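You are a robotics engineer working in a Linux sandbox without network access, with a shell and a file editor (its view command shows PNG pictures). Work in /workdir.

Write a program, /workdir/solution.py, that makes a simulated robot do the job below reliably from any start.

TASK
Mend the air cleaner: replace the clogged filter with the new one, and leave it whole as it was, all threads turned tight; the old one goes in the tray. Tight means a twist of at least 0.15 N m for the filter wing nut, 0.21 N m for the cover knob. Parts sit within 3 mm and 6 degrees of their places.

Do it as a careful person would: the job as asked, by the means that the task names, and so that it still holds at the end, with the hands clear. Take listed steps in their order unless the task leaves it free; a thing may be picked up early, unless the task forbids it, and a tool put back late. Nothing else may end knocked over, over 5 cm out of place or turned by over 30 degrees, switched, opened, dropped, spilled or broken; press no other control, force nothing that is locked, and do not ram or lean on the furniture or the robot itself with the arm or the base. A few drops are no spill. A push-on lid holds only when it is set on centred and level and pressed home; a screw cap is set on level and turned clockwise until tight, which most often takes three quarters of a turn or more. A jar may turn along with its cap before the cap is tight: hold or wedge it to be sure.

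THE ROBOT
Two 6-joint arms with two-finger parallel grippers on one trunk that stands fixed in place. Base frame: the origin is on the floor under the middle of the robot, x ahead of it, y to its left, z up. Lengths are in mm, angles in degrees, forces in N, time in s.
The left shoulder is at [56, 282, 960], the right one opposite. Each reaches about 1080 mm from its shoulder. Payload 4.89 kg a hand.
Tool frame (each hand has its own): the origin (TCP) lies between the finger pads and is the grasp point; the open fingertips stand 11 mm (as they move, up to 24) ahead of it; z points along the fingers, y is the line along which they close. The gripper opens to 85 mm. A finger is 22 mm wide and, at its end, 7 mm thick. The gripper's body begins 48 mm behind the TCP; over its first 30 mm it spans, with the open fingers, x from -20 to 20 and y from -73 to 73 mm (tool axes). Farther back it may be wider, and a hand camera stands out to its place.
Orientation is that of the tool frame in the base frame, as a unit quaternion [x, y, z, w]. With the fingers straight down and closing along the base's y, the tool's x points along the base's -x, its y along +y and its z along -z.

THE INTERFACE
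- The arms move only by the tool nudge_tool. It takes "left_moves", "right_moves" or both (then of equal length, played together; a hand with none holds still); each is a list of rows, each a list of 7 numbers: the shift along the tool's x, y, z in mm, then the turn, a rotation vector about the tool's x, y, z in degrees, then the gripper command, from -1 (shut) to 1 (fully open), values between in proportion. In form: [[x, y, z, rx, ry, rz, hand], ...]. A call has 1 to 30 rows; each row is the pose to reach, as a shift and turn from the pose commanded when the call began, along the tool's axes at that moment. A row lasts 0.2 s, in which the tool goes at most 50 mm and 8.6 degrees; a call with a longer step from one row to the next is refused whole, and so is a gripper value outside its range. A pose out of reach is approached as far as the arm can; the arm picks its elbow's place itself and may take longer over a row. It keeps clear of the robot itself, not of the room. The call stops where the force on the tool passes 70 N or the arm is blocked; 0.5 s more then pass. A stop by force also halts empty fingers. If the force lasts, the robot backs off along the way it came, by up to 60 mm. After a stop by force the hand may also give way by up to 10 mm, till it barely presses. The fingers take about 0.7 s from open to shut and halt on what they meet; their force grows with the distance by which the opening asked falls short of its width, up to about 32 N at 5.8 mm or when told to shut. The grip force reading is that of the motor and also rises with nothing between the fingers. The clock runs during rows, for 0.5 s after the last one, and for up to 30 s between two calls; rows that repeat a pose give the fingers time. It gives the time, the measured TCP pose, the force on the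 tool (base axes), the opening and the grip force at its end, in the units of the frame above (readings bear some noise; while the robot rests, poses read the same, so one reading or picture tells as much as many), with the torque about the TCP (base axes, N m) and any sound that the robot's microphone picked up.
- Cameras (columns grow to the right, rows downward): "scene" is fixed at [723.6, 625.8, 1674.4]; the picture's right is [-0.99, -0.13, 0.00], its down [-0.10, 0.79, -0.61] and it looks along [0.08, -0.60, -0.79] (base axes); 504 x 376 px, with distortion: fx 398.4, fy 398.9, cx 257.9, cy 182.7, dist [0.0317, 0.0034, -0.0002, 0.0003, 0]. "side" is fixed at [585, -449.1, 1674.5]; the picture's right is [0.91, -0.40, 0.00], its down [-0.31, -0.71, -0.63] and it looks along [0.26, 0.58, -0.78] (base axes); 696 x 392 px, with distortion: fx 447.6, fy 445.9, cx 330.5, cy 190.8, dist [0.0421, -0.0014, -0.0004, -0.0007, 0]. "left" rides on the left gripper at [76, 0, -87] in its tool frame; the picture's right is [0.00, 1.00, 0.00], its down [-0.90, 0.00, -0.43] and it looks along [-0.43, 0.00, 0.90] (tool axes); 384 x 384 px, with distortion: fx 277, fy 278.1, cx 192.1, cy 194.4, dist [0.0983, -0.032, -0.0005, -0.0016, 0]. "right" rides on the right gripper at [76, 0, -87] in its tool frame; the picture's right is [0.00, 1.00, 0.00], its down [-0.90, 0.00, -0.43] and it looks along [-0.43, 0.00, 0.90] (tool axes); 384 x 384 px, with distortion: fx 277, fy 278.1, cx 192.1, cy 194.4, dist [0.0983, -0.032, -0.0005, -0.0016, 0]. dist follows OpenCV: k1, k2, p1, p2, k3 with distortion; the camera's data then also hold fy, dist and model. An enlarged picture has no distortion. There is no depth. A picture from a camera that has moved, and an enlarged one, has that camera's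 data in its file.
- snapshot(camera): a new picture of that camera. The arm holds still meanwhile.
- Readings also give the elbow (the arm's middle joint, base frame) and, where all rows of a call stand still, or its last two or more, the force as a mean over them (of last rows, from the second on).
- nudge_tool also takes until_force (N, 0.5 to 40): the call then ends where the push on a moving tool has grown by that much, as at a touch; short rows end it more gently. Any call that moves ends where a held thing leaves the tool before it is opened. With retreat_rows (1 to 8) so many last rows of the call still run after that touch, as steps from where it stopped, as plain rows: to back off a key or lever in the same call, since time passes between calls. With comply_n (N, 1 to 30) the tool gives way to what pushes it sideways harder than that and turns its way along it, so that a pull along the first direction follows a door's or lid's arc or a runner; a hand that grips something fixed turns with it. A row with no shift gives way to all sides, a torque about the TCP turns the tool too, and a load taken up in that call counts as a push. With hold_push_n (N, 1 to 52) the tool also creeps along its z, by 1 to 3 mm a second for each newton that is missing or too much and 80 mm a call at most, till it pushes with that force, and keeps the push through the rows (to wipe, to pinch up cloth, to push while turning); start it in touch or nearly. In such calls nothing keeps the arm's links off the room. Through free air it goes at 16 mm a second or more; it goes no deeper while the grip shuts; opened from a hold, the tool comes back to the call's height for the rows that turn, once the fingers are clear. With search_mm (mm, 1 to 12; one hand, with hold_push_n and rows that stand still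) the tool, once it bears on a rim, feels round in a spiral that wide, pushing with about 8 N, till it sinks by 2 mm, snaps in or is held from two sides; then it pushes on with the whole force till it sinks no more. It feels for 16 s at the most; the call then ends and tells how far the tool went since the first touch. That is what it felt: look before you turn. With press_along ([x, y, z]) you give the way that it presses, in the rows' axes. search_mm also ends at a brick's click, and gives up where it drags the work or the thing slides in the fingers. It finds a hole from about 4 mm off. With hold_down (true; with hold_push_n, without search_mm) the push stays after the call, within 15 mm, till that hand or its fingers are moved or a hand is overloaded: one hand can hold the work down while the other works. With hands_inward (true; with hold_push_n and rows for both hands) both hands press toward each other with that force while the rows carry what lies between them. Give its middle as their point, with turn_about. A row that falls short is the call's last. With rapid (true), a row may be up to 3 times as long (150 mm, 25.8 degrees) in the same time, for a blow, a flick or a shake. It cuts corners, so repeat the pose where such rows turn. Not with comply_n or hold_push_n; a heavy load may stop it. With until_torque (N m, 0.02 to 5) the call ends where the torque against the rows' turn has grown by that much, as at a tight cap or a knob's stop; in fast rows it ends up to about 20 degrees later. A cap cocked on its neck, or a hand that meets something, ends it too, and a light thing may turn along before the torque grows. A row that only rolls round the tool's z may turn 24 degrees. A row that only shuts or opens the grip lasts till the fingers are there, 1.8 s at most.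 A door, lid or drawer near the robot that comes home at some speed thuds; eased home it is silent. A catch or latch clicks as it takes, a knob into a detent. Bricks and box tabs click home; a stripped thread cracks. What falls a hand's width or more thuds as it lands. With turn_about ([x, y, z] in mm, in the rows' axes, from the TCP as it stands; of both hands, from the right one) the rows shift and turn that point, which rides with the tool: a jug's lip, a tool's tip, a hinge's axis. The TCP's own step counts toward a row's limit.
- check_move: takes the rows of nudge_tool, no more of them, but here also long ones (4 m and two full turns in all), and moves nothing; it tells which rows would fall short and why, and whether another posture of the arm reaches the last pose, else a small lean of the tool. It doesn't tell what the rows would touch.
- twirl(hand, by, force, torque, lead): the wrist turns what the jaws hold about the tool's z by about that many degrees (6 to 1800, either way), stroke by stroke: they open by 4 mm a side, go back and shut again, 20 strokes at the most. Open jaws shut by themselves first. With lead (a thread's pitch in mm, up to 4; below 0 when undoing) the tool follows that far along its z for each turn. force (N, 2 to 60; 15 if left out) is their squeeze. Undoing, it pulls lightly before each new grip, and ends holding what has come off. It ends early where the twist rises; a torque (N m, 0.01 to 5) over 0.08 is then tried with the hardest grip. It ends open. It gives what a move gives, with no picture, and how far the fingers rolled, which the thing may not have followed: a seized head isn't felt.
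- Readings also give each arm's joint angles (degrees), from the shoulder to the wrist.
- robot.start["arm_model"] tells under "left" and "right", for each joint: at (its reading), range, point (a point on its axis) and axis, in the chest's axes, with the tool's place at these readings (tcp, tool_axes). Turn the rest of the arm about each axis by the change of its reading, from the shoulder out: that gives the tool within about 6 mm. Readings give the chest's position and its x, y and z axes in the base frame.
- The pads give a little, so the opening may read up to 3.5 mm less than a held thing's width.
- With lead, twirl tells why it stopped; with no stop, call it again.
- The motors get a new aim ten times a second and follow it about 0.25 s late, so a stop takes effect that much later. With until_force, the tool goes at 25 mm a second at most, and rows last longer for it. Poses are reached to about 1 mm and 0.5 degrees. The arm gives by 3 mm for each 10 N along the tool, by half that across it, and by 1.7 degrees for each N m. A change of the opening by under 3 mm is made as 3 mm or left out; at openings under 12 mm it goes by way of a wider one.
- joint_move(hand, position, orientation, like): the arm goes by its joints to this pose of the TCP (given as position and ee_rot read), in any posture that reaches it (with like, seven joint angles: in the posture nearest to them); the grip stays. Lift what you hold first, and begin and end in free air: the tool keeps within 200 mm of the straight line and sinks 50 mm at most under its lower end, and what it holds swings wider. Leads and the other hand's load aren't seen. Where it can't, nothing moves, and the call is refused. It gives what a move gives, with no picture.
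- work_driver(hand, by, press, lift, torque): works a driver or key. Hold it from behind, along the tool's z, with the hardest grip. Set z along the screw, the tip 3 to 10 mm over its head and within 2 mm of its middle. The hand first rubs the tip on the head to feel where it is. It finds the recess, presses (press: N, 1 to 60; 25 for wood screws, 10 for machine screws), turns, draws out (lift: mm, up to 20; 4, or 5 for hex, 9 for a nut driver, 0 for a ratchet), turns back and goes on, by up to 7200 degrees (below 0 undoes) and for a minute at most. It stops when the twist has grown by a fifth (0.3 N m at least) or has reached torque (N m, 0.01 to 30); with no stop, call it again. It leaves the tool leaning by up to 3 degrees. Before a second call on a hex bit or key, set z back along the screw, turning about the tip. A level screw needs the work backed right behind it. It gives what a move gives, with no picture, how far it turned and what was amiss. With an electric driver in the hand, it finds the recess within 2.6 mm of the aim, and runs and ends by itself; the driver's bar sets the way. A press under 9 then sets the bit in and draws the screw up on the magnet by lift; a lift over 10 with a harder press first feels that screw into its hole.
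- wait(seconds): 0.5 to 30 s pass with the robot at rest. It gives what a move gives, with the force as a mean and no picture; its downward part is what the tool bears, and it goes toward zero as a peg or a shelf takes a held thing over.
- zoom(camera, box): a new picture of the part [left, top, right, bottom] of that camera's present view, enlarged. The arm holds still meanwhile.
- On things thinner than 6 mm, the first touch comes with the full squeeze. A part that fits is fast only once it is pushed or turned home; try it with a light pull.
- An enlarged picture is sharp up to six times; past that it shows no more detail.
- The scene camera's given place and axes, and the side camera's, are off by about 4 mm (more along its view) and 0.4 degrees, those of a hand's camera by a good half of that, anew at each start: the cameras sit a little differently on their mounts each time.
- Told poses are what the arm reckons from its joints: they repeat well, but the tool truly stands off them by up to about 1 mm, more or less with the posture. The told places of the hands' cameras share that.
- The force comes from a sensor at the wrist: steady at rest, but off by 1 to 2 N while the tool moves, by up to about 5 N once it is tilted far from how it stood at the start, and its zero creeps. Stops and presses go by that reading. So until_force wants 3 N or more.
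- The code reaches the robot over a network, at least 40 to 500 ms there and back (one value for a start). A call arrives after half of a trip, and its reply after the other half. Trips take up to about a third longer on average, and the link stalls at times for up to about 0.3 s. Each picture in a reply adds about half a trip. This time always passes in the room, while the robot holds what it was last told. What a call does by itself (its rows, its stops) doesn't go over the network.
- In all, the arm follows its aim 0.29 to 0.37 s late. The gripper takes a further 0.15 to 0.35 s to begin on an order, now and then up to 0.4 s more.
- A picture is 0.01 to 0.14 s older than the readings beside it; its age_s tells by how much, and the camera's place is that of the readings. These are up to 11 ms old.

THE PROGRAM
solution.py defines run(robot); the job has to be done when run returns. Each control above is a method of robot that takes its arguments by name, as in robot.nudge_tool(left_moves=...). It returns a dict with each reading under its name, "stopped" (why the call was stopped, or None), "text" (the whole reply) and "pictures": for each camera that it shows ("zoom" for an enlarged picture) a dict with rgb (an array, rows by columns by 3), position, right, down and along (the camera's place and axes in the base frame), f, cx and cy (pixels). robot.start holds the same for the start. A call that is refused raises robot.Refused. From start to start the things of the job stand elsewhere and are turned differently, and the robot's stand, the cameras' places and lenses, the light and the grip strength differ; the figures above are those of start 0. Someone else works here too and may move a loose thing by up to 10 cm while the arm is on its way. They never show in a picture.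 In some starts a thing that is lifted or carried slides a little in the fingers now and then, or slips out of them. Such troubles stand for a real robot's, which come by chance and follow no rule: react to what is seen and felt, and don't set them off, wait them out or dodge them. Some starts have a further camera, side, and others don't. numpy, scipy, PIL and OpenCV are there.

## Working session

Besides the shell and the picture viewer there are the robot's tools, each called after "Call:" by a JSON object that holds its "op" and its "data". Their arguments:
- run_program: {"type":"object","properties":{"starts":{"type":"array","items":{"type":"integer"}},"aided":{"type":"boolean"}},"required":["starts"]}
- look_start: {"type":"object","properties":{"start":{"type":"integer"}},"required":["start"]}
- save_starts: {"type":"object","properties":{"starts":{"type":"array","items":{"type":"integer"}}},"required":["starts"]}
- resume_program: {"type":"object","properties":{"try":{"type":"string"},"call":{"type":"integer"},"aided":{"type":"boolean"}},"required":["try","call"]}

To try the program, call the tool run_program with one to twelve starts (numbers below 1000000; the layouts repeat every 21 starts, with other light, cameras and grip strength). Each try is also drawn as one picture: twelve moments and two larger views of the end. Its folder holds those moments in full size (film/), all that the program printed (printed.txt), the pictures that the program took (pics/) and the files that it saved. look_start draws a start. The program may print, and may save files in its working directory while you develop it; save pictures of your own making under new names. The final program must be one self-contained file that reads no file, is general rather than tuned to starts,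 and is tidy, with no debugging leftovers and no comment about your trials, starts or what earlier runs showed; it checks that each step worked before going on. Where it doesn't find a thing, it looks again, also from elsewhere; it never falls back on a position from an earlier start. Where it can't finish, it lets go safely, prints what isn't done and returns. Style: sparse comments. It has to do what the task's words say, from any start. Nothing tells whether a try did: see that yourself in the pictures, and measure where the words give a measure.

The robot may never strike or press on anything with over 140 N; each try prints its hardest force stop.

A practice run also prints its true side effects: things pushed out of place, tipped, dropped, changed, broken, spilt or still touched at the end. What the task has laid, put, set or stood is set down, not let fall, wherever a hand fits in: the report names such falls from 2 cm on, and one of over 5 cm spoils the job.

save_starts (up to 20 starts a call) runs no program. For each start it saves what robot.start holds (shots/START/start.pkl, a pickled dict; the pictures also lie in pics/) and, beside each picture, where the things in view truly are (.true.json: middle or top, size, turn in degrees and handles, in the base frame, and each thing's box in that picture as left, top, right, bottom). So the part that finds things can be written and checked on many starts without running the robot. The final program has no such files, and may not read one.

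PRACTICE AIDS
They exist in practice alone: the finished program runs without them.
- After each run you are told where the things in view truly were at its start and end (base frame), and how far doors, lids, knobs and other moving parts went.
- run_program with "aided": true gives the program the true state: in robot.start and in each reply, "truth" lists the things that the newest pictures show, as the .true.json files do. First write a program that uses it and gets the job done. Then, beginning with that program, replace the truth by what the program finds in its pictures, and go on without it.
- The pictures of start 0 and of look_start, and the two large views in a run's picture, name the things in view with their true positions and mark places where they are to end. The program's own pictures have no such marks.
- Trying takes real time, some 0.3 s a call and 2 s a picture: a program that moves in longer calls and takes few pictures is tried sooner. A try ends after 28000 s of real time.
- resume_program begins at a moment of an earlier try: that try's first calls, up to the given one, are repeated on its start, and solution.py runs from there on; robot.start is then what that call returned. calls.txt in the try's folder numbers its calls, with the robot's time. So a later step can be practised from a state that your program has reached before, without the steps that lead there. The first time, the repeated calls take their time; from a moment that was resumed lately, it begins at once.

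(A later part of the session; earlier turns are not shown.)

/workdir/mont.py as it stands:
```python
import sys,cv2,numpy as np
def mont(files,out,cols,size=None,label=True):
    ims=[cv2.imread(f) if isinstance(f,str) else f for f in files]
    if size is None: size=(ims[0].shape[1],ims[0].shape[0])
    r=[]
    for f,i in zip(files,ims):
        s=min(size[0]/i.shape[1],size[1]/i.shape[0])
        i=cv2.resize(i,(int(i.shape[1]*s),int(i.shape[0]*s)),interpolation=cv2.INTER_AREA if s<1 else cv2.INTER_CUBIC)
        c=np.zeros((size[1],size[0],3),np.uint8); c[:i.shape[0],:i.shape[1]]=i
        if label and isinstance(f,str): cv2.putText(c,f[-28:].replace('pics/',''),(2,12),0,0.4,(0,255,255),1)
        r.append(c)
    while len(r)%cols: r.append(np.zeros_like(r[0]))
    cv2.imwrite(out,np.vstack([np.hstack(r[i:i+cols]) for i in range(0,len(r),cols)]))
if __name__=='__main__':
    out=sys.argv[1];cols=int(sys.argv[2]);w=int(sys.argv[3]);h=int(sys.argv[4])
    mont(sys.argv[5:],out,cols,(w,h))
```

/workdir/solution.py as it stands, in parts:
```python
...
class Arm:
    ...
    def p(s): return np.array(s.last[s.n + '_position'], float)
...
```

```bash
cd /workdir; R=$(ls -d runs/* | tail -1);  cat $R/printed.txt | cut -c1-110 | sed -n 1,9p;  tail -1 $R/calls.txt
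```

```text
   T cover knob [813.0, 215.0, 749.0] [32.0, 32.0, 18.0] yaw 16.0 tilt 0 [740.0, 758.0] 
l t 940.2 [821.9 150.8 970.2] [ -4.4   2.1 177.3] F [-0.5, 0.3, -0.3] Mz 0.03 w 0.0 0.1 stopped in row 8 (left
l t 946.9 [819.9 148.4 970.3] [ -4.4   2.1 177.3] F [-0.8, -0.4, 0.1] Mz 0.06 w 0.0 0.1 stopped in row 8 (left
l t 953.4 [817.7 149.4 970. ] [ -4.4   2.1 177.3] F [-0.2, -0.5, 0.8] Mz 0.05 w 0.0 0.0 stopped in row 8 (left
l t 960.2 [820.7 150.  970.3] [ -4.4   2.1 177.3] F [-0.6, -1.0, -0.1] Mz 0.04 w 0.0 0.1 stopped in row 8 (lef
   T cover knob [813.0, 215.0, 749.0] [32.0, 32.0, 18.0] yaw 16.0 tilt 0 [740.0, 758.0] 
l t 962.1 [819.7 147.9 970.3] [ -5.1   1.4 174.5] F [-1.0, 0.5, -1.5] Mz 0.01 w 0.0 0.0 
l t 972.5 [820.1 147.8 970.3] [ -4.9   1.2 174.3] F [-0.8, -0.9, 1.3] Mz 0.01 w 0.0 24.4 
l t 982.1 [819.5 147.3 970.2] [ -4.9   1.2 174.5] F [-1.2, -0.6, 4.3] Mz 0.03 w 0.0 26.2 
406 1007.7 s snapshot
```

```bash
cd /workdir && R=runs/013_start0; sed -n 358,372p $R/calls.txt; ls $R/film; ls $R/pics | tail -12; python3 - <<'E'
import json,glob
for f in sorted(glob.glob('/workdir/runs/013_start0/pics/*left.json'))[-3:]: print(f, json.load(open(f))['position'])
E
```

```text
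358 920.7 s nudge_tool
359 922.0 s nudge_tool
360 923.8 s nudge_tool
361 925.8 s nudge_tool
362 927.3 s nudge_tool
363 928.8 s nudge_tool
364 930.5 s nudge_tool
365 931.8 s nudge_tool
366 933.2 s nudge_tool
367 933.6 s snapshot
368 934.2 s zoom
369 936.2 s nudge_tool
370 937.5 s nudge_tool
371 940.2 s nudge_tool
372 941.5 s nudge_tool
00_782s.png
01_782s.png
02_823s.png
03_823s.png
04_868s.png
05_868s.png
06_915s.png
07_915s.png
08_966s.png
09_966s.png
10_1008s.png
11_1008s.png
410_left.json
410_left.png
411_zoom.json
411_zoom.png
427_left.json
427_left.png
439_left.json
439_left.png
450_left.json
450_left.png
/workdir/runs/013_start0/pics/427_left.json [891.1, 148.3, 1061.2]
/workdir/runs/013_start0/pics/439_left.json [740.2, 163.0, 1053.2]
/workdir/runs/013_start0/pics/450_left.json [778.6, 215.1, 1054.4]
```

View /workdir/runs/013_start0/film.png

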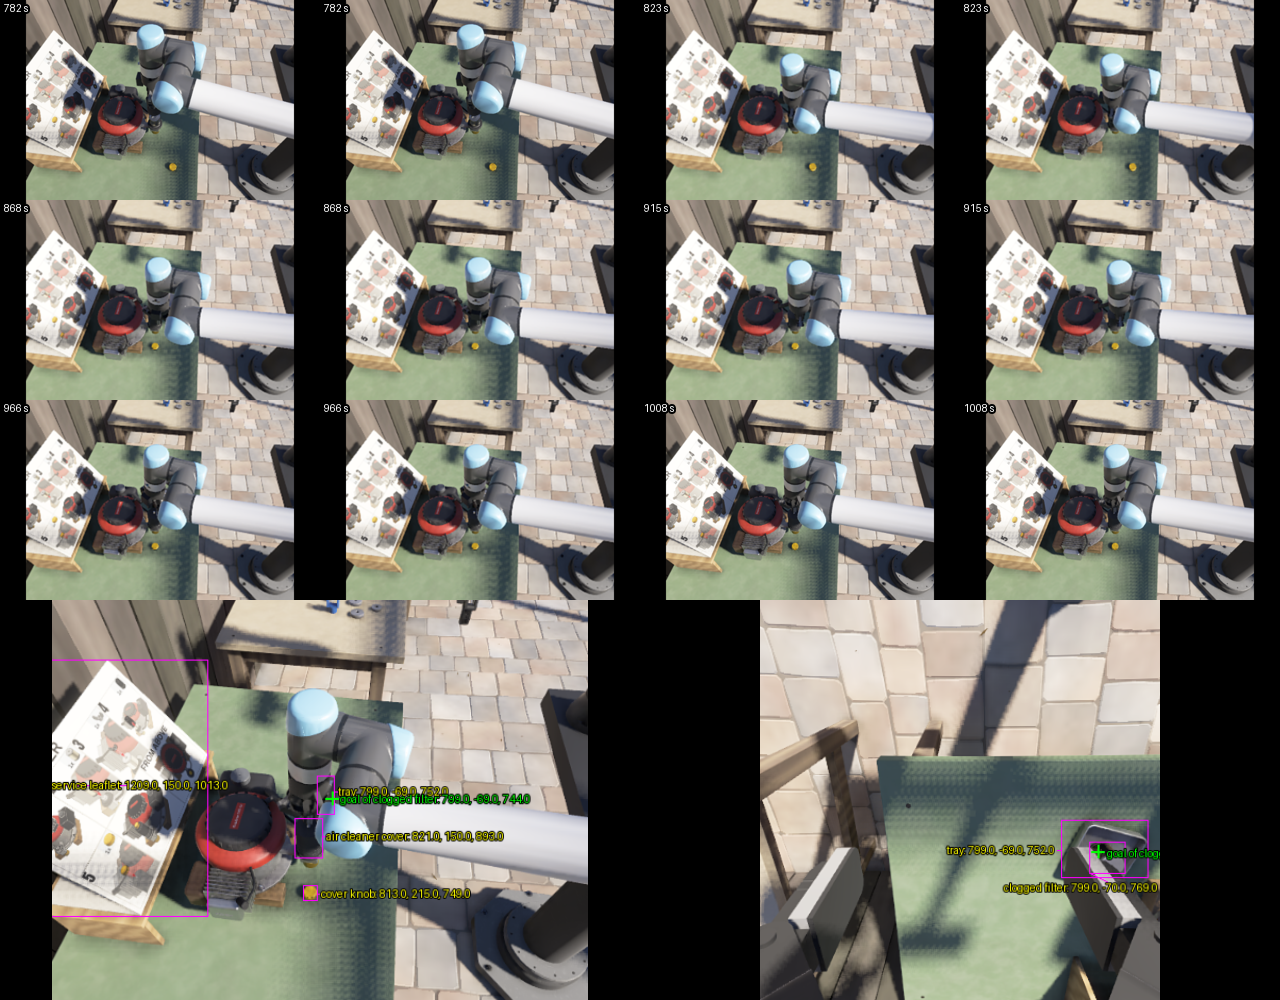

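```bash
cd /workdir && cat > t_motion.py <<'E'
import numpy as np, cv2, pickle
from scipy.spatial.transform import Rotation as Rot
np.set_printoptions(suppress=True, precision=1)

def frame(yaw, lean=0.0):
    return (Rot.from_euler('ZY', [yaw, 180 - lean], degrees=True)).as_matrix()

class Arm:
    def __init__(s, robot, side):
        s.r, s.side, s.last = robot, side, robot.start
        s.p, s.R = s.at.copy(), s.axes
        s.yaw, s.lean, s.w = 0.0, 0.0, 85.0
    at = property(lambda s: np.array(s.last[s.side + '_position'], float))
    axes = property(lambda s: Rot.from_quat(s.last[s.side + '_ee_rot']).as_matrix())
    width = property(lambda s: s.last[s.side + '_gripper_width'])
    def go(s, p=None, yaw=None, lean=None, w=None, step=40, **kw):
        a = np.array([*s.p, s.yaw, s.lean, s.w])
        b = np.array([*(s.p if p is None else p), s.yaw if yaw is None else yaw, s.lean if lean is None else lean, s.w if w is None else w], float)
        d = b - a
        L = np.linalg.norm(d[:3])
        n = int(max(1, np.ceil(L / step), np.ceil(np.hypot(d[3], d[4]) / (22.5 if L < 0.01 and d[4] == 0 else 8))))
        pts = [a + d * k / n for k in range(1, n + 1)]
        while pts:
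            part, pts = pts[:20], pts[20:]
            if s.last and abs(part[-1][3] - s.yaw) > 175: pts = part[7:] + pts; part = part[:7]
            rows = [[*map(float, s.R.T @ (q[:3] - s.p)), *map(float, Rot.from_matrix(s.R.T @ frame(q[3], q[4])).as_rotvec(degrees=True)), float(b[5] / 42.5 - 1)] for q in part]
            s.last = s.r.nudge_tool(**{s.side + '_moves': rows}, **kw)
            q = part[-1]
            s.w = b[5]
            if s.last['stopped']:
                s.p, s.R = s.at, s.axes
                e = Rot.from_matrix(s.R).as_euler('ZYX', degrees=True)
                if 'changed by' not in s.last['stopped']: print('STOP', s.last['time'], s.p, s.last['stopped'][:120], s.width)
                return s.last['stopped']
            s.p, s.R, s.yaw, s.lean = q[:3], frame(q[3], q[4]), q[3], q[4]
        if np.linalg.norm(s.at - s.p) > 4: print('SHORT', s.p, s.at)
    def cam(s):
        R = s.axes
        return dict(position=s.at + R @ [76, 0, -87], right=R @ [0, 1, 0], down=R @ [-.903, 0, -.43], along=R @ [-.43, 0, .903], **{k: s.r.start['pictures'][s.side][k] for k in ('f', 'cx', 'cy', 'fy', 'dist')})
    def zoom(s, P, radius, tag):
        c = s.cam()
        uv = project(c, P)
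        half = min(191, max(32, radius * c['f'] / np.linalg.norm(np.array(P) - c['position'])))
        u, v = np.clip(uv, half, 384 - half)
        r = s.r.zoom(camera=s.side, box=[int(u - half), int(v - half), int(u + half), int(v + half)])
        return keep(s, r, 'zoom', tag)
    def snap(s, tag):
        return keep(s, s.r.snapshot(camera=s.side), s.side, tag)
LOG = []
TR = {}
def keep(arm, r, cam, tag):
    for t in r.get('truth', []): TR[t['name']] = t
    LOG.append(dict(tag=tag, pic=r['pictures'][cam], truth=r.get('truth'), at=arm.at, axes=arm.axes, side=arm.side, width=arm.width))
    return r
def project(c, P):
    q = np.array(P, float) - c['position']
    x, y = q @ c['right'] / (q @ c['along']), q @ c['down'] / (q @ c['along'])
    k = c.get('dist', [0] * 5)
    r2 = x * x + y * y
    g = 1 + k[0] * r2 + k[1] * r2 * r2
    return np.stack([c['cx'] + c['f'] * x * g, c['cy'] + c.get('fy', c['f']) * y * g], -1)
def T(r, name):
    return next((t for t in r.get('truth', []) if t['name'] == name), None)
E
cat t_motion.py > solution.py; cat >> solution.py <<'E'
def run(robot):
    try: work(robot)
    finally: pickle.dump(LOG, open('log.pkl', 'wb'))
def work(robot):
    for t in robot.start['truth']: TR[t['name']] = t
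    print({k: (v['f'], v['cx'], v['cy'], v['rgb'].shape) for k, v in robot.start['pictures'].items() if k in ('left', 'right')})
    K = np.array(TR['cover knob']['centre']) + [0, 0, 9]
    A, B = Arm(robot, 'left'), Arm(robot, 'right')
    if K[1] < 0: A, B = B, A
    A.go([K[0] - 60, K[1], 1060], 0); A.snap('over'); A.zoom(K, 45, 'knob far')
    for yaw in (-110, 0, 110):
        A.go(K + [0, 0, 45], yaw); A.zoom(K, 26, 'knob')
    A.go(K + [0, 0, 45], 0, w=0); A.go(K + [0, 0, 15], until_force=4); print('knob top', A.at[2] - 24.4)
    A.go(K + [0, 0, 60], w=85)
    F = np.array(TR['new filter']['centre'])
    A.go([K[0] - 130, K[1], 1020])
    A.go([680, F[1], 1020]); A.snap('table')
    if np.linalg.norm(F[:2] - K[:2]) < 85: return
    for rep in range(3):
        for tries in range(3):
            F = np.array(TR['new filter']['centre'])
            A.go([F[0] - 15, F[1], 1020], w=75) if A.p[2] > 950 else None
            A.go([F[0] - 15, F[1], 870], w=75); r = A.zoom(F, 60, 'filter')
            t = T(r, 'new filter') or T(robot.snapshot(camera='scene'), 'new filter')
            if t is None: print('not seen'); return
            TR['new filter'] = t
            if t['tilt'] > 10: print('tipped', t); return
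            if np.linalg.norm(np.array(t['centre']) - F) < 3: break
            print('moved', F, t['centre'], A.last['time'])
            if np.linalg.norm(np.array(t['centre'])[:2] - K[:2]) < 85: return
            A.go(A.p + [0, 0, 150])
        A.go([F[0], F[1], 830]); A.go([F[0], F[1], 792], until_force=5); A.go(w=0)
        if A.width < 40: print('missed', A.width, T(A.snap('miss'), 'new filter')); A.go(A.p + [0, 0, 200], w=75); A.snap('miss'); continue
        S = [700, K[1] - 60 + 50 * rep]
        lost = False
        for q in ([F[0], F[1], 860], [F[0] - 20, F[1], 1010], [720, K[1] + 100, 1010], [S[0], S[1], 830]):
            st = A.go(q)
            r = A.zoom(A.at - [0, 0, 10], 45, 'hand filter') if q[2] == 830 else robot.wait(seconds=0.5)
            t = T(r, 'new filter')
            if t:
                rel = np.array(t['centre']) - A.at
                if np.abs(rel - [0, 0, -27]).max() > 1.6 or t['tilt'] > 1: print('rep', rep, 'at', q, 'rel', rel, 'tilt', t['tilt'], 'w', A.width, A.last['time'])
            if st or A.width < 40:
                print(A.last['text'][-300:])
                robot.wait(seconds=2); A.snap('lost'); r = robot.snapshot(camera='scene'); print('lost', T(r, 'new filter')); lost = True
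                if T(r, 'new filter'): TR['new filter'] = T(r, 'new filter')
                break
        if not lost:
            A.go([S[0], S[1], 780], until_force=4); A.go(w=70)
            TR['new filter']['centre'] = [*S, 765]
        A.go([A.p[0], A.p[1], 1000], w=75)
E
```

```text
(no output)
```

Call:
{"op": "run_program", "data": {"starts": [3,4,5,6,7,8,10,12,13,14,15,2], "aided": true}}

```text
start 3: the program ran to its end; ended at 97 s after 66 calls; force stops 0; side effects: none; picture: runs/014_start3/film.png
truly, at the start (base frame, mm): new filter middle [764.0, 85.0, 765.0], turned -9.0 degrees; air cleaner cover middle [820.0, 250.0, 893.0], turned -90.0 degrees; cover knob middle [820.0, 250.0, 943.0], turned -90.0 degrees; scrap pan top [860.0, -60.0, 744.0], turned -90.0 degrees
truly, at the end (base frame, mm): new filter middle [700.0, 291.0, 765.0], turned -15.0 degrees; air cleaner cover middle [820.0, 250.0, 893.0], turned -90.0 degrees; cover knob middle [820.0, 250.0, 943.0], turned -90.0 degrees; scrap pan top [860.0, -60.0, 744.0], turned -90.0 degrees
{'right': (277.0, 192.1, 194.4, (384, 384, 3)), 'left': (277.0, 192.1, 194.4, (384, 384, 3))}
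knob top 951.4

start 4: the program ran to its end; ended at 112 s after 66 calls; force stops 0; side effects: none; picture: runs/014_start4/film.png
truly, at the start (base frame, mm): new filter middle [759.0, 114.0, 765.0], turned 168.0 degrees; air cleaner cover middle [820.0, 250.0, 893.0], turned -90.0 degrees; cover knob middle [820.0, 250.0, 943.0], turned -90.0 degrees; scrap pan top [822.0, -27.0, 744.0], turned 41.0 degrees
truly, at the end (base frame, mm): new filter middle [701.0, 290.0, 765.0], turned 166.0 degrees; air cleaner cover middle [820.0, 250.0, 893.0], turned -90.0 degrees; cover knob middle [820.0, 250.0, 943.0], turned -90.0 degrees; scrap pan top [822.0, -27.0, 744.0], turned 41.0 degrees; tray middle [822.0, -27.0, 752.0], turned 41.0 degrees
{'right': (277.0, 192.1, 194.4, (384, 384, 3)), 'left': (277.0, 192.1, 194.4, (384, 384, 3))}
knob top 951.2
rep 2 at [np.float64(700.0), np.float64(240.0), 860] rel [  1.6  -0.2 -26.9] tilt 0 w 46.0 95.0

start 5: the program ran to its end; ended at 102 s after 66 calls; force stops 0; side effects: none; picture: runs/014_start5/film.png
truly, at the start (base frame, mm): new filter middle [800.0, 95.0, 765.0], turned 165.0 degrees; air cleaner cover middle [820.0, 200.0, 893.0], turned -90.0 degrees; cover knob middle [820.0, 200.0, 943.0], turned -90.0 degrees; scrap pan top [860.0, -110.0, 744.0], turned -90.0 degrees
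truly, at the end (base frame, mm): new filter middle [701.0, 240.0, 765.0], turned 165.0 degrees; air cleaner cover middle [820.0, 200.0, 893.0], turned -90.0 degrees; cover knob middle [820.0, 200.0, 943.0], turned -90.0 degrees; scrap pan top [860.0, -110.0, 744.0], turned -90.0 degrees
{'right': (277.0, 192.1, 194.4, (384, 384, 3)), 'left': (277.0, 192.1, 194.4, (384, 384, 3))}
knob top 951.8000000000001
rep 0 at [700, np.float64(140.0), 830] rel [  1.    0.2 -38.2] tilt 0 w 45.9 42.3

start 6: the program ran to its end; ended at 92 s after 66 calls; force stops 0; side effects: none; picture: runs/014_start6/film.png
truly, at the start (base frame, mm): new filter middle [753.0, -22.0, 765.0], turned -36.0 degrees; air cleaner cover middle [820.0, 100.0, 893.0], turned -90.0 degrees; cover knob middle [820.0, 100.0, 943.0], turned -90.0 degrees; scrap pan top [860.0, -210.0, 744.0], turned -90.0 degrees
truly, at the end (base frame, mm): new filter middle [701.0, 140.0, 765.0], turned -37.0 degrees; air cleaner cover middle [820.0, 100.0, 893.0], turned -90.0 degrees; cover knob middle [820.0, 100.0, 943.0], turned -90.0 degrees; scrap pan top [860.0, -210.0, 744.0], turned -90.0 degrees
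{'right': (277.0, 192.1, 194.4, (384, 384, 3)), 'left': (277.0, 192.1, 194.4, (384, 384, 3))}
knob top 951.1
rep 1 at [np.float64(700.0), np.float64(40.0), 860] rel [  1.8   0.5 -26.7] tilt 0 w 46.8 54.0

start 7: the program ran to its end; ended at 107 s after 66 calls; force stops 0; side effects: none; picture: runs/014_start7/film.png
truly, at the start (base frame, mm): new filter middle [838.0, -19.0, 765.0], turned 30.0 degrees; air cleaner cover middle [820.0, 150.0, 893.0], turned -90.0 degrees; cover knob middle [820.0, 150.0, 943.0], turned -90.0 degrees; scrap pan top [860.0, -160.0, 744.0], turned -90.0 degrees
truly, at the end (base frame, mm): new filter middle [701.0, 190.0, 765.0], turned 30.0 degrees; air cleaner cover middle [820.0, 150.0, 893.0], turned -90.0 degrees; cover knob middle [820.0, 150.0, 943.0], turned -90.0 degrees; scrap pan top [860.0, -160.0, 744.0], turned -90.0 degrees
{'right': (277.0, 192.1, 194.4, (384, 384, 3)), 'left': (277.0, 192.1, 194.4, (384, 384, 3))}
knob top 951.5
SHORT [ 823.  -19. 1020.] [ 811.   -18.8 1019.4]
SHORT [823. -19. 870.] [810.9 -19.1 869.8]
SHORT [838. -19. 830.] [825.1 -19.2 829.9]
SHORT [838. -19. 792.] [825.2 -18.9 791.6]
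SHORT [838. -19. 792.] [825.3 -18.9 791.6]
SHORT [838. -19. 860.] [825.1 -18.8 859.2]
rep 0 at [np.float64(838.0), np.float64(-19.0), 860] rel [ 12.9  -0.2 -26.2] tilt 0 w 45.9 34.0
SHORT [ 818.  -19. 1010.] [ 805.2  -18.8 1009. ]
rep 0 at [np.float64(818.0), np.float64(-19.0), 1010] rel [ 12.8  -0.2 -26. ] tilt 0 w 45.9 37.1
SHORT [ 720.  250. 1010.] [ 707.4  250.1 1009.6]
rep 0 at [720, np.float64(250.0), 1010] rel [ 12.6  -0.1 -26.6] tilt 0 w 45.9 40.9
SHORT [700.  90. 830.] [687.2  89.7 829.6]
rep 0 at [700, np.float64(90.0), 830] rel [ 12.8   0.3 -26.6] tilt 0 w 45.9 44.6

start 8: the program ran to its end; ended at 86 s after 58 calls; force stops 0; side effects: none; picture: runs/014_start8/film.png
truly, at the start (base frame, mm): new filter middle [737.0, 94.0, 765.0], turned -59.0 degrees; air cleaner cover middle [820.0, 200.0, 893.0], turned -90.0 degrees; cover knob middle [820.0, 200.0, 943.0], turned -90.0 degrees; scrap pan top [788.0, -35.0, 744.0], turned 161.0 degrees
truly, at the end (base frame, mm): new filter middle [701.0, 239.0, 765.0], turned -58.0 degrees; air cleaner cover middle [820.0, 200.0, 893.0], turned -90.0 degrees; cover knob middle [820.0, 200.0, 943.0], turned -90.0 degrees; scrap pan top [788.0, -35.0, 744.0], turned 161.0 degrees; tray middle [788.0, -35.0, 752.0], turned 161.0 degrees
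{'right': (277.0, 192.1, 194.4, (384, 384, 3)), 'left': (277.0, 192.1, 194.4, (384, 384, 3))}
knob top 951.3000000000001
missed 0.0 {'name': 'new filter', 'centre': [766.0, 102.0, 765.0], 'size': [48.0, 48.0, 50.0], 'yaw': -58.0, 'tilt': 0, 'foot_top_z': [740.0, 790.0]}

start 10: the program ran to its end; ended at 91 s after 66 calls; force stops 0; side effects: none; picture: runs/014_start10/film.png
truly, at the start (base frame, mm): new filter middle [667.0, -76.0, 765.0], turned -50.0 degrees; air cleaner cover middle [820.0, 150.0, 893.0], turned -90.0 degrees; cover knob middle [820.0, 150.0, 943.0], turned -90.0 degrees; scrap pan top [864.0, -64.0, 744.0], turned 1.0 degrees
truly, at the end (base frame, mm): new filter middle [698.0, 190.0, 765.0], turned -48.0 degrees; air cleaner cover middle [820.0, 150.0, 893.0], turned -90.0 degrees; cover knob middle [820.0, 150.0, 943.0], turned -90.0 degrees; scrap pan top [864.0, -64.0, 744.0], turned 1.0 degrees; tray middle [864.0, -64.0, 752.0], turned 1.0 degrees
{'right': (277.0, 192.1, 194.4, (384, 384, 3)), 'left': (277.0, 192.1, 194.4, (384, 384, 3))}
knob top 951.6
rep 0 at [np.float64(667.0), np.float64(-76.0), 860] rel [ -1.8  -0.4 -26.3] tilt 0 w 46.2 29.8
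rep 0 at [700, np.float64(90.0), 830] rel [ -1.7  -0.2 -25.6] tilt 0 w 46.2 39.1
rep 2 at [np.float64(700.0), np.float64(140.0), 860] rel [ -1.9  -0.3 -26.5] tilt 0 w 45.9 77.3
rep 2 at [np.float64(680.0), np.float64(140.0), 1010] rel [ -2.1   0.4 -26.4] tilt 0 w 45.9 79.8
rep 2 at [720, np.float64(250.0), 1010] rel [ -1.7  -0.2 -27.1] tilt 0 w 45.9 82.2
rep 2 at [700, np.float64(190.0), 830] rel [ -2.    0.2 -27.4] tilt 0 w 45.9 84.9

start 12: the program ran to its end; ended at 21 s after 15 calls; force stops 0; side effects: none; picture: runs/014_start12/film.png
truly, at the start (base frame, mm): new filter middle [750.0, 206.0, 765.0], turned 71.0 degrees; air cleaner cover middle [820.0, 200.0, 893.0], turned -90.0 degrees; cover knob middle [820.0, 200.0, 943.0], turned -90.0 degrees; scrap pan top [744.0, -37.0, 744.0], turned -112.0 degrees
truly, at the end (base frame, mm): new filter middle [750.0, 206.0, 765.0], turned 71.0 degrees; air cleaner cover middle [820.0, 200.0, 893.0], turned -90.0 degrees; cover knob middle [820.0, 200.0, 943.0], turned -90.0 degrees; scrap pan top [744.0, -37.0, 744.0], turned -112.0 degrees; tray middle [744.0, -37.0, 752.0], turned -112.0 degrees
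{'right': (277.0, 192.1, 194.4, (384, 384, 3)), 'left': (277.0, 192.1, 194.4, (384, 384, 3))}
knob top 951.7

start 13: the program ran to its end; ended at 91 s after 66 calls; force stops 0; side effects: none; picture: runs/014_start13/film.png
truly, at the start (base frame, mm): new filter middle [743.0, 32.0, 765.0], turned 56.0 degrees; air cleaner cover middle [820.0, 150.0, 893.0], turned -90.0 degrees; cover knob middle [820.0, 150.0, 943.0], turned -90.0 degrees; scrap pan top [766.0, -136.0, 744.0], turned -110.0 degrees
truly, at the end (base frame, mm): new filter middle [700.0, 189.0, 765.0], turned 55.0 degrees; air cleaner cover middle [820.0, 150.0, 893.0], turned -90.0 degrees; cover knob middle [820.0, 150.0, 943.0], turned -90.0 degrees; scrap pan top [766.0, -136.0, 744.0], turned -110.0 degrees; tray middle [766.0, -136.0, 752.0], turned -110.0 degrees
{'right': (277.0, 192.1, 194.4, (384, 384, 3)), 'left': (277.0, 192.1, 194.4, (384, 384, 3))}
knob top 951.4

start 14: the program ran to its end; ended at 74 s after 58 calls; force stops 0; side effects: none; picture: runs/014_start14/film.png
truly, at the start (base frame, mm): new filter middle [751.0, 36.0, 765.0], turned -178.0 degrees; air cleaner cover middle [820.0, 150.0, 893.0], turned -90.0 degrees; cover knob middle [820.0, 150.0, 943.0], turned -90.0 degrees; scrap pan top [825.0, -94.0, 744.0], turned -13.0 degrees
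truly, at the end (base frame, mm): new filter middle [671.0, 220.0, 765.0], turned -179.0 degrees; air cleaner cover middle [820.0, 150.0, 893.0], turned -90.0 degrees; cover knob middle [820.0, 150.0, 943.0], turned -90.0 degrees; scrap pan top [825.0, -94.0, 744.0], turned -13.0 degrees; tray middle [825.0, -94.0, 752.0], turned -13.0 degrees
{'right': (277.0, 192.1, 194.4, (384, 384, 3)), 'left': (277.0, 192.1, 194.4, (384, 384, 3))}
knob top 951.5
missed 0.0 {'name': 'new filter', 'centre': [671.0, 220.0, 765.0], 'size': [48.0, 48.0, 50.0], 'yaw': -179.0, 'tilt': 0, 'foot_top_z': [740.0, 790.0]}

start 15: the program ran to its end; ended at 87 s after 66 calls; force stops 0; side effects: none; picture: runs/014_start15/film.png
truly, at the start (base frame, mm): new filter middle [727.0, 99.0, 765.0], turned 163.0 degrees; air cleaner cover middle [820.0, 150.0, 893.0], turned -90.0 degrees; cover knob middle [820.0, 150.0, 943.0], turned -90.0 degrees; scrap pan top [860.0, -160.0, 744.0], turned -90.0 degrees
truly, at the end (base frame, mm): new filter middle [700.0, 190.0, 765.0], turned 165.0 degrees; air cleaner cover middle [820.0, 150.0, 893.0], turned -90.0 degrees; cover knob middle [820.0, 150.0, 943.0], turned -90.0 degrees; scrap pan top [860.0, -160.0, 744.0], turned -90.0 degrees
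{'right': (277.0, 192.1, 194.4, (384, 384, 3)), 'left': (277.0, 192.1, 194.4, (384, 384, 3))}
knob top 951.4

start 2: the program ran to its end; ended at 21 s after 15 calls; force stops 0; side effects: none; picture: runs/014_start2/film.png
truly, at the start (base frame, mm): new filter middle [847.0, -95.0, 765.0], turned 7.0 degrees; air cleaner cover middle [820.0, -150.0, 893.0], turned -90.0 degrees; cover knob middle [820.0, -150.0, 943.0], turned -90.0 degrees; scrap pan top [802.0, -274.0, 744.0], turned 116.0 degrees
truly, at the end (base frame, mm): new filter middle [847.0, -95.0, 765.0], turned 7.0 degrees; air cleaner cover middle [820.0, -150.0, 893.0], turned -90.0 degrees; cover knob middle [820.0, -150.0, 943.0], turned -90.0 degrees; scrap pan top [802.0, -274.0, 744.0], turned 116.0 degrees; tray middle [802.0, -274.0, 752.0], turned 116.0 degrees
{'right': (277.0, 192.1, 194.4, (384, 384, 3)), 'left': (277.0, 192.1, 194.4, (384, 384, 3))}
knob top 952.1
```

```bash
cd /workdir && ls runs/014_start3 && cat > lg.py <<'E'
import pickle,glob,cv2,numpy as np
from mont import mont
def logs(pat):
    out=[]
    for f in sorted(glob.glob(f'/workdir/runs/{pat}/log.pkl')):
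        for e in pickle.load(open(f,'rb')):
            e['run']=f.split('/')[-2]; out.append(e)
    return out
def bgr(e,txt=''):
    im=np.ascontiguousarray(e['pic']['rgb'][...,::-1]).copy()
    cv2.putText(im,e['run'][4:]+' '+txt,(2,16),0,0.6,(0,255,255),1); return im
def tr(e,name):
    return next((t for t in (e['truth'] or []) if t['name']==name),None)
E
python3 - <<'E'
from lg import *
L=logs('014*')
rows=[]
for tag,k in (('over',0),('knob',1),('knob',2),('table',0),('filter',0),('hand filter',0)):
    for r in sorted({e['run'] for e in L})[:12]:
        if r.endswith(('t12','t2','t15','t13')): continue
        es=[e for e in L if e['run']==r and e['tag']==tag]
        rows.append(bgr(es[min(k,len(es)-1)]))
mont(rows,'v/a.png',8,(220,220))
E
```

```text
calls.txt
film
film.png
log.pkl
pics
printed.txt
solution.py
```

View /workdir/v/a.png

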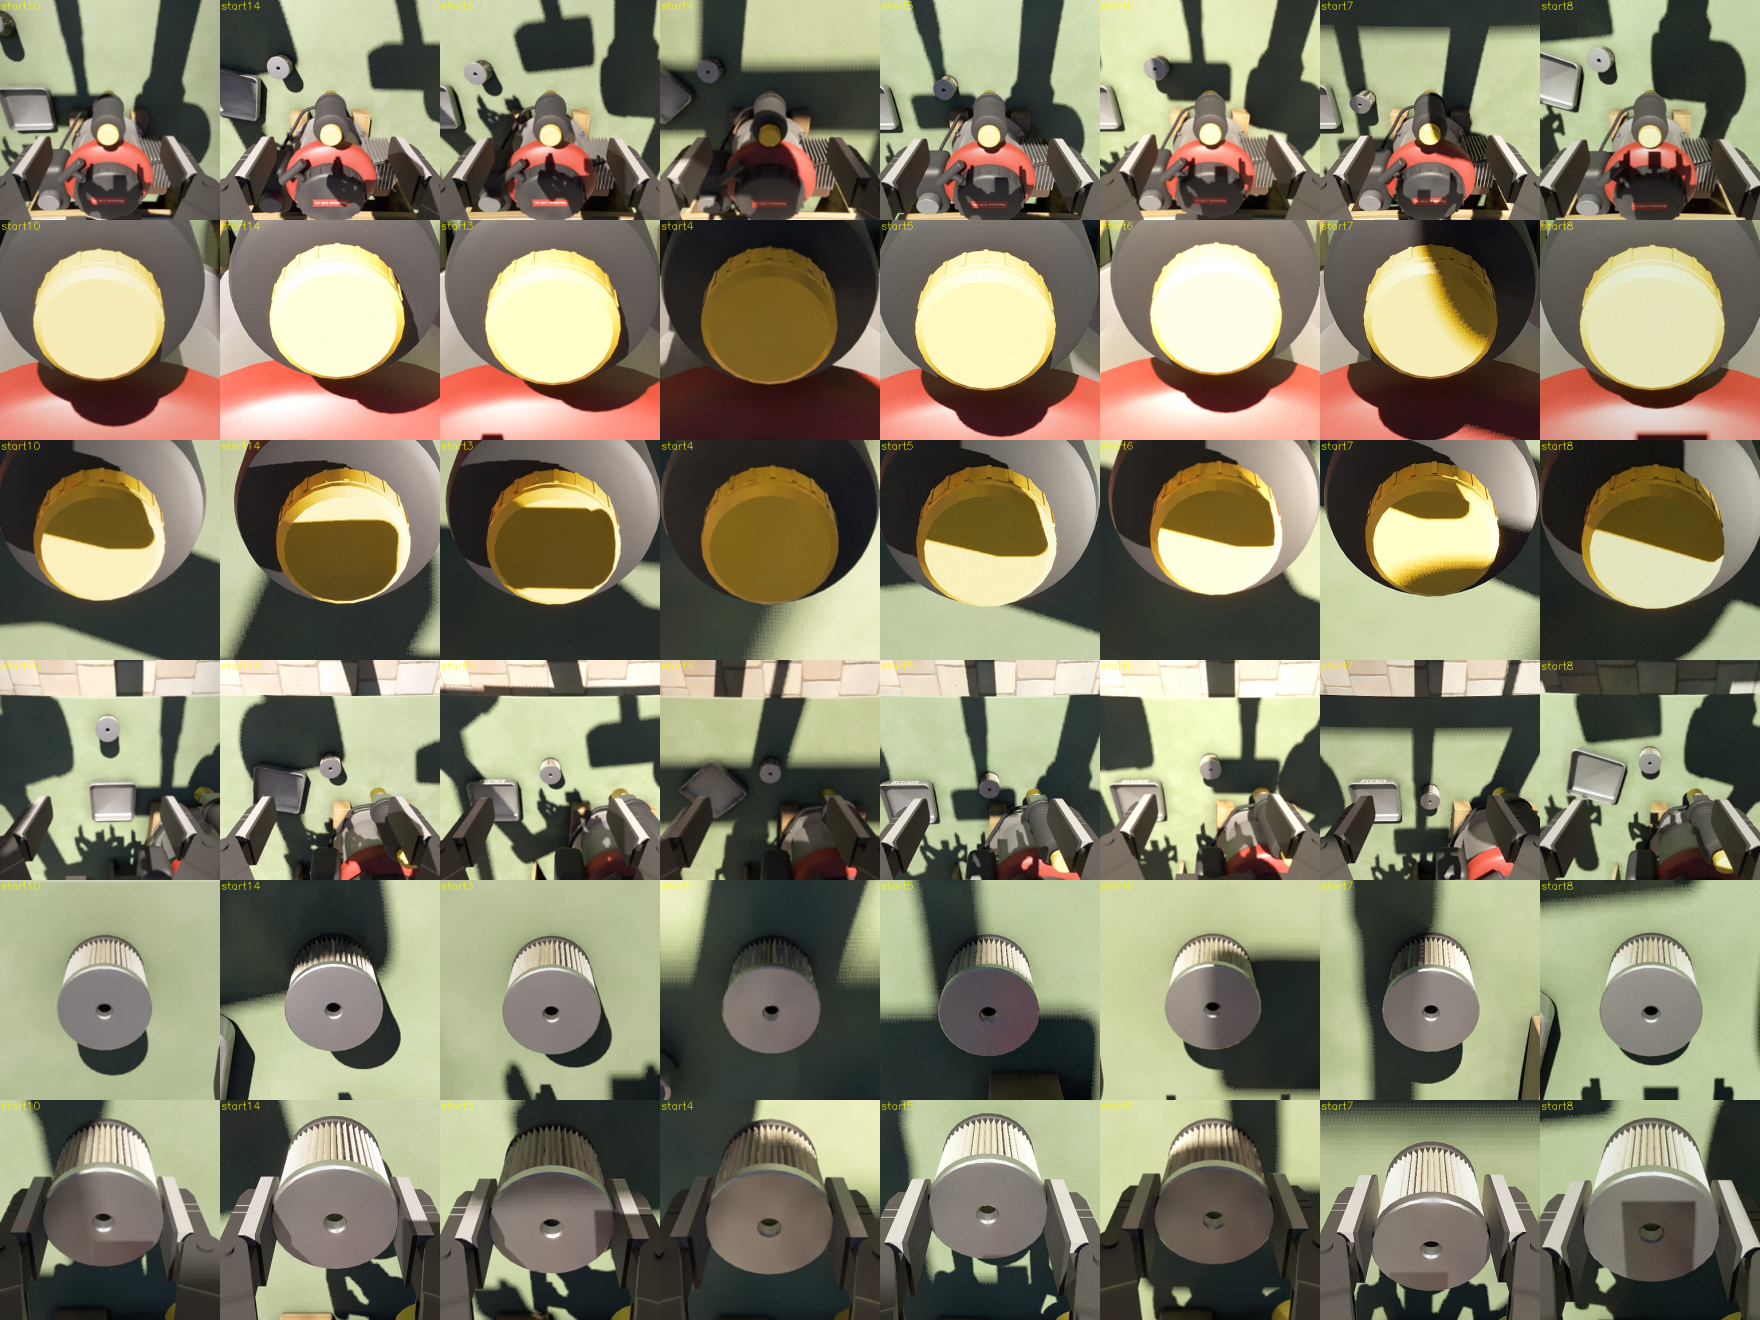

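```bash
cd /workdir && python3 - <<'E'
s=open('t_motion.py').read()
a=s.index("    def go("); b=s.index("    def cam(")
s=s[:a]+'''    def sync(s):
        s.p, s.R = s.at, s.axes
        s.yaw = np.degrees(np.arctan2(-s.R[0, 1], s.R[1, 1]))
        s.lean = np.degrees(np.arctan2(s.R[2, 0] * -1, -s.R[2, 2]))
    def play(s, poses, **kw):
        rows, prev = [], np.zeros(3)
        for q in poses:
            rv = Rot.from_matrix(s.R.T @ frame(q[3], q[4])).as_rotvec(degrees=True)
            alt = rv * (1 - 360 / max(np.linalg.norm(rv), 1e-9))
            prev = alt if np.linalg.norm(alt - prev) < np.linalg.norm(rv - prev) and np.linalg.norm(rv) > 1 else rv
            rows.append([*map(float, s.R.T @ (np.array(q[:3]) - s.p)), *map(float, prev), float(q[5] / 42.5 - 1)])
        s.last = s.r.nudge_tool(**{s.side + '_moves': rows}, **kw)
        s.p, s.R, s.yaw, s.lean, s.w = np.array(q[:3], float), frame(q[3], q[4]), q[3], q[4], q[5]
        st = s.last['stopped']
        if st:
            s.sync()
            if 'changed by' not in st and 'torque grew' not in st: print('STOP', s.last['time'], s.p, st[:120], s.width)
        return st
    def go(s, p=None, yaw=None, lean=0, w=None, step=40, **kw):
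        b = np.array([*(s.p if p is None else p), s.yaw if yaw is None else yaw, lean, s.w if w is None else w], float)
        s.sync()
        a = np.array([*s.p, s.yaw, s.lean, b[5]])
        d = b - a
        n = int(max(1, np.ceil(np.linalg.norm(d[:3]) / step), np.ceil(np.hypot(d[3], d[4]) / 8)))
        pts = [a + d * k / n for k in range(1, n + 1)]
        for i in range(0, n, 30):
            st = s.play(pts[i:i + 30], **kw)
            if st: return st
        if np.linalg.norm(s.at - s.p) > 4: print('SHORT', s.p, s.at)
    def unscrew(s, xy, z, y0, y1, wo):
        s.go([*xy, z], y0, w=wo); s.go([*xy, z], y0)
        n = int(np.ceil((y1 - y0) / 23)); rise = (y1 - y0) / 360
        for k in range(24):
            P = []
            if k:
                P = [[*xy, z, y1, 0, 0], [*xy, z, y1, 0, wo]] + [[*xy, z, y1 + (y0 - y1) * i / n, 0, wo] for i in range(1, n + 1)]
            P += [[*xy, z, y0, 0, 0]] + [[*xy, z + rise * i / n, y0 + (y1 - y0) * i / n, 0, 0] for i in range(1, n + 1)]
            z += rise
            P += [[*xy, z + 3, y1, 0, 0]] * 2
            st = s.play(P)
            print(round(s.at[2] - z, 1), end=' ')
            if s.at[2] - z > 2: print('free after', k + 1, 'w', s.width, s.last['time']); return True
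'''+s[b:]
open('t_motion.py','w').write(s)
E
cat t_motion.py > solution.py; cat >> solution.py <<'E'
def run(robot):
    try: work(robot)
    finally: pickle.dump(LOG, open('log.pkl', 'wb'))
N = dict(knob='cover knob', cover='air cleaner cover', nut='filter wing nut', old='clogged filter')
H = dict(knob=18, cover=82, nut=19, old=50); GZ = dict(knob=25.5, cover=78, nut=25.5, old=52); OP = dict(knob=50, cover=80, nut=45, old=72)
class Lost(Exception): pass
def hand(A, n, tag):
    r = A.zoom(A.at + [0, 0, H[n] * .75 - GZ[n]], dict(knob=30, nut=30, cover=52, old=45)[n], tag + ' ' + n)
    t = T(r, N[n])
    if A.width < 10 or not t:
        A.r.wait(seconds=2); A.snap('lost ' + n); print('LOST', n, A.last['time'], A.at, A.width, [T(A.r.snapshot(camera=c), N[n]) for c in ('scene', 'side')]); raise Lost
    rel = np.array(t['centre']) - A.at + [0, 0, GZ[n] - H[n] / 2]
    if np.abs(rel).max() > 2.6 or t['tilt'] > 1: print('SLID', n, tag, rel, 'tilt', t['tilt'], 'w', A.width, A.last['time'])
def carry(A, n, S, yaw):
    A.go([S[0], S[1], A.p[2]], yaw); A.go([*S, 740 + GZ[n] + 25]); hand(A, n, 'hand')
    A.go([*S, 740 + GZ[n] - 5], until_force=4); A.go(w=OP[n]); A.go([*S, 740 + H[n] + 35]); A.zoom([*S, 740 + H[n] * .7], 24 + H[n] / 3, 'hover ' + n)
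def work(robot):
    for t in robot.start['truth']: TR[t['name']] = t
    K = np.array(TR['cover knob']['centre']) + [0, 0, 9]; xy = K[:2]
    A, B = Arm(robot, 'left'), Arm(robot, 'right')
    A.go([640, 170, 1150]); A.snap('survey'); B.go([640, -170, 1150]); B.snap('survey')
    if K[1] < 0: A, B = B, A
    sg = 1 if A.side == 'left' else -1
    B.go([450, -420 * sg, 1150])
    S = dict(knob=[690, K[1] + 150], nut=[690, K[1] + 260], cover=[800, K[1] + 260], old=[700, K[1] + 40])
    A.go(K + [-70, 0, 110], 0); A.zoom(K, 40, 'knob far')
    for yaw in (120, 0, -120):
        A.go(K + [0, 0, 45], yaw); A.zoom(K, 26, 'knob')
    try:
        A.go(K + [0, 0, 45], -135, w=44)
        A.unscrew(xy, 960, -135, 135, 44); A.go([*xy, 1000]); hand(A, 'knob', 'lift'); A.go([*xy, 1000], 0)
        A.zoom([*xy, 934], 40, 'stud cover'); carry(A, 'knob', S['knob'], 0)
        A.go([*S['knob'], 1000], w=80); A.go([*xy, 1000]); A.go([*xy, 930]); A.go(w=0); A.go([*xy, 1035], step=15); hand(A, 'cover', 'lift'); carry(A, 'cover', S['cover'], 0)
        A.go([*S['cover'], 1000]); A.go([*xy, 985], 0, w=60); A.zoom([*xy, 920], 35, 'stud nut'); A.go([*xy, 985], -90, w=48); A.zoom([*xy, 920], 35, 'stud nut')
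        A.unscrew(xy, 934, -90, 90, 48); A.go([*xy, 985], step=10); hand(A, 'nut', 'lift'); carry(A, 'nut', S['nut'], (K[1] * 7 + robot.start['left_position'][0]) % 120 - 60)
        A.go([*S['nut'], 1000], w=72); A.go([*xy, 1000], 0); A.go([*xy, 910]); A.go(w=0); A.go([*xy, 1015], step=15); hand(A, 'old', 'lift'); carry(A, 'old', S['old'], 0)
        A.go([*S['old'], 1000], w=85); A.go([700, K[1] + 180, 1000]); A.snap('parts'); A.go([740, K[1] + 200, 900]); A.snap('parts')
        for rep in range(2):
          for n in ('knob', 'nut', 'cover'):
            for tries in range(4):
                t = TR[N[n]]; F = np.array(t['centre']); yaw = (t['yaw'] + 90) % 180 - 90 if n == 'nut' else 0
                if t['tilt'] > 10 or np.linalg.norm(F[:2] - xy) < 110: print('awkward', t); raise Lost
                A.go([F[0], F[1], 900], yaw, w=OP[n]); A.snap('above ' + n); A.go([F[0], F[1], 740 + H[n] + 35]); A.zoom([F[0], F[1], 740 + H[n] * .7], 24 + H[n] / 3, 'hover ' + n)
                A.go([F[0], F[1], 740 + GZ[n]], until_force=4); A.snap('around ' + n)
                if np.linalg.norm(np.array(TR[N[n]]['centre']) - F) < 3: A.go(w=0)
                if A.w == 0 and A.width > 10: break
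                A.go([F[0], F[1], 930], w=OP[n]); A.snap('miss ' + n); print('MOVED', n, F, TR[N[n]]['centre'], A.last['time'])
            A.go([F[0], F[1], 1000]); A.go([760, K[1], 1040], 0); hand(A, n, 'high'); carry(A, n, S[n], 20 * rep); A.go([*S[n], 900])
    except Lost: pass
E
```

```text
(no output)
```

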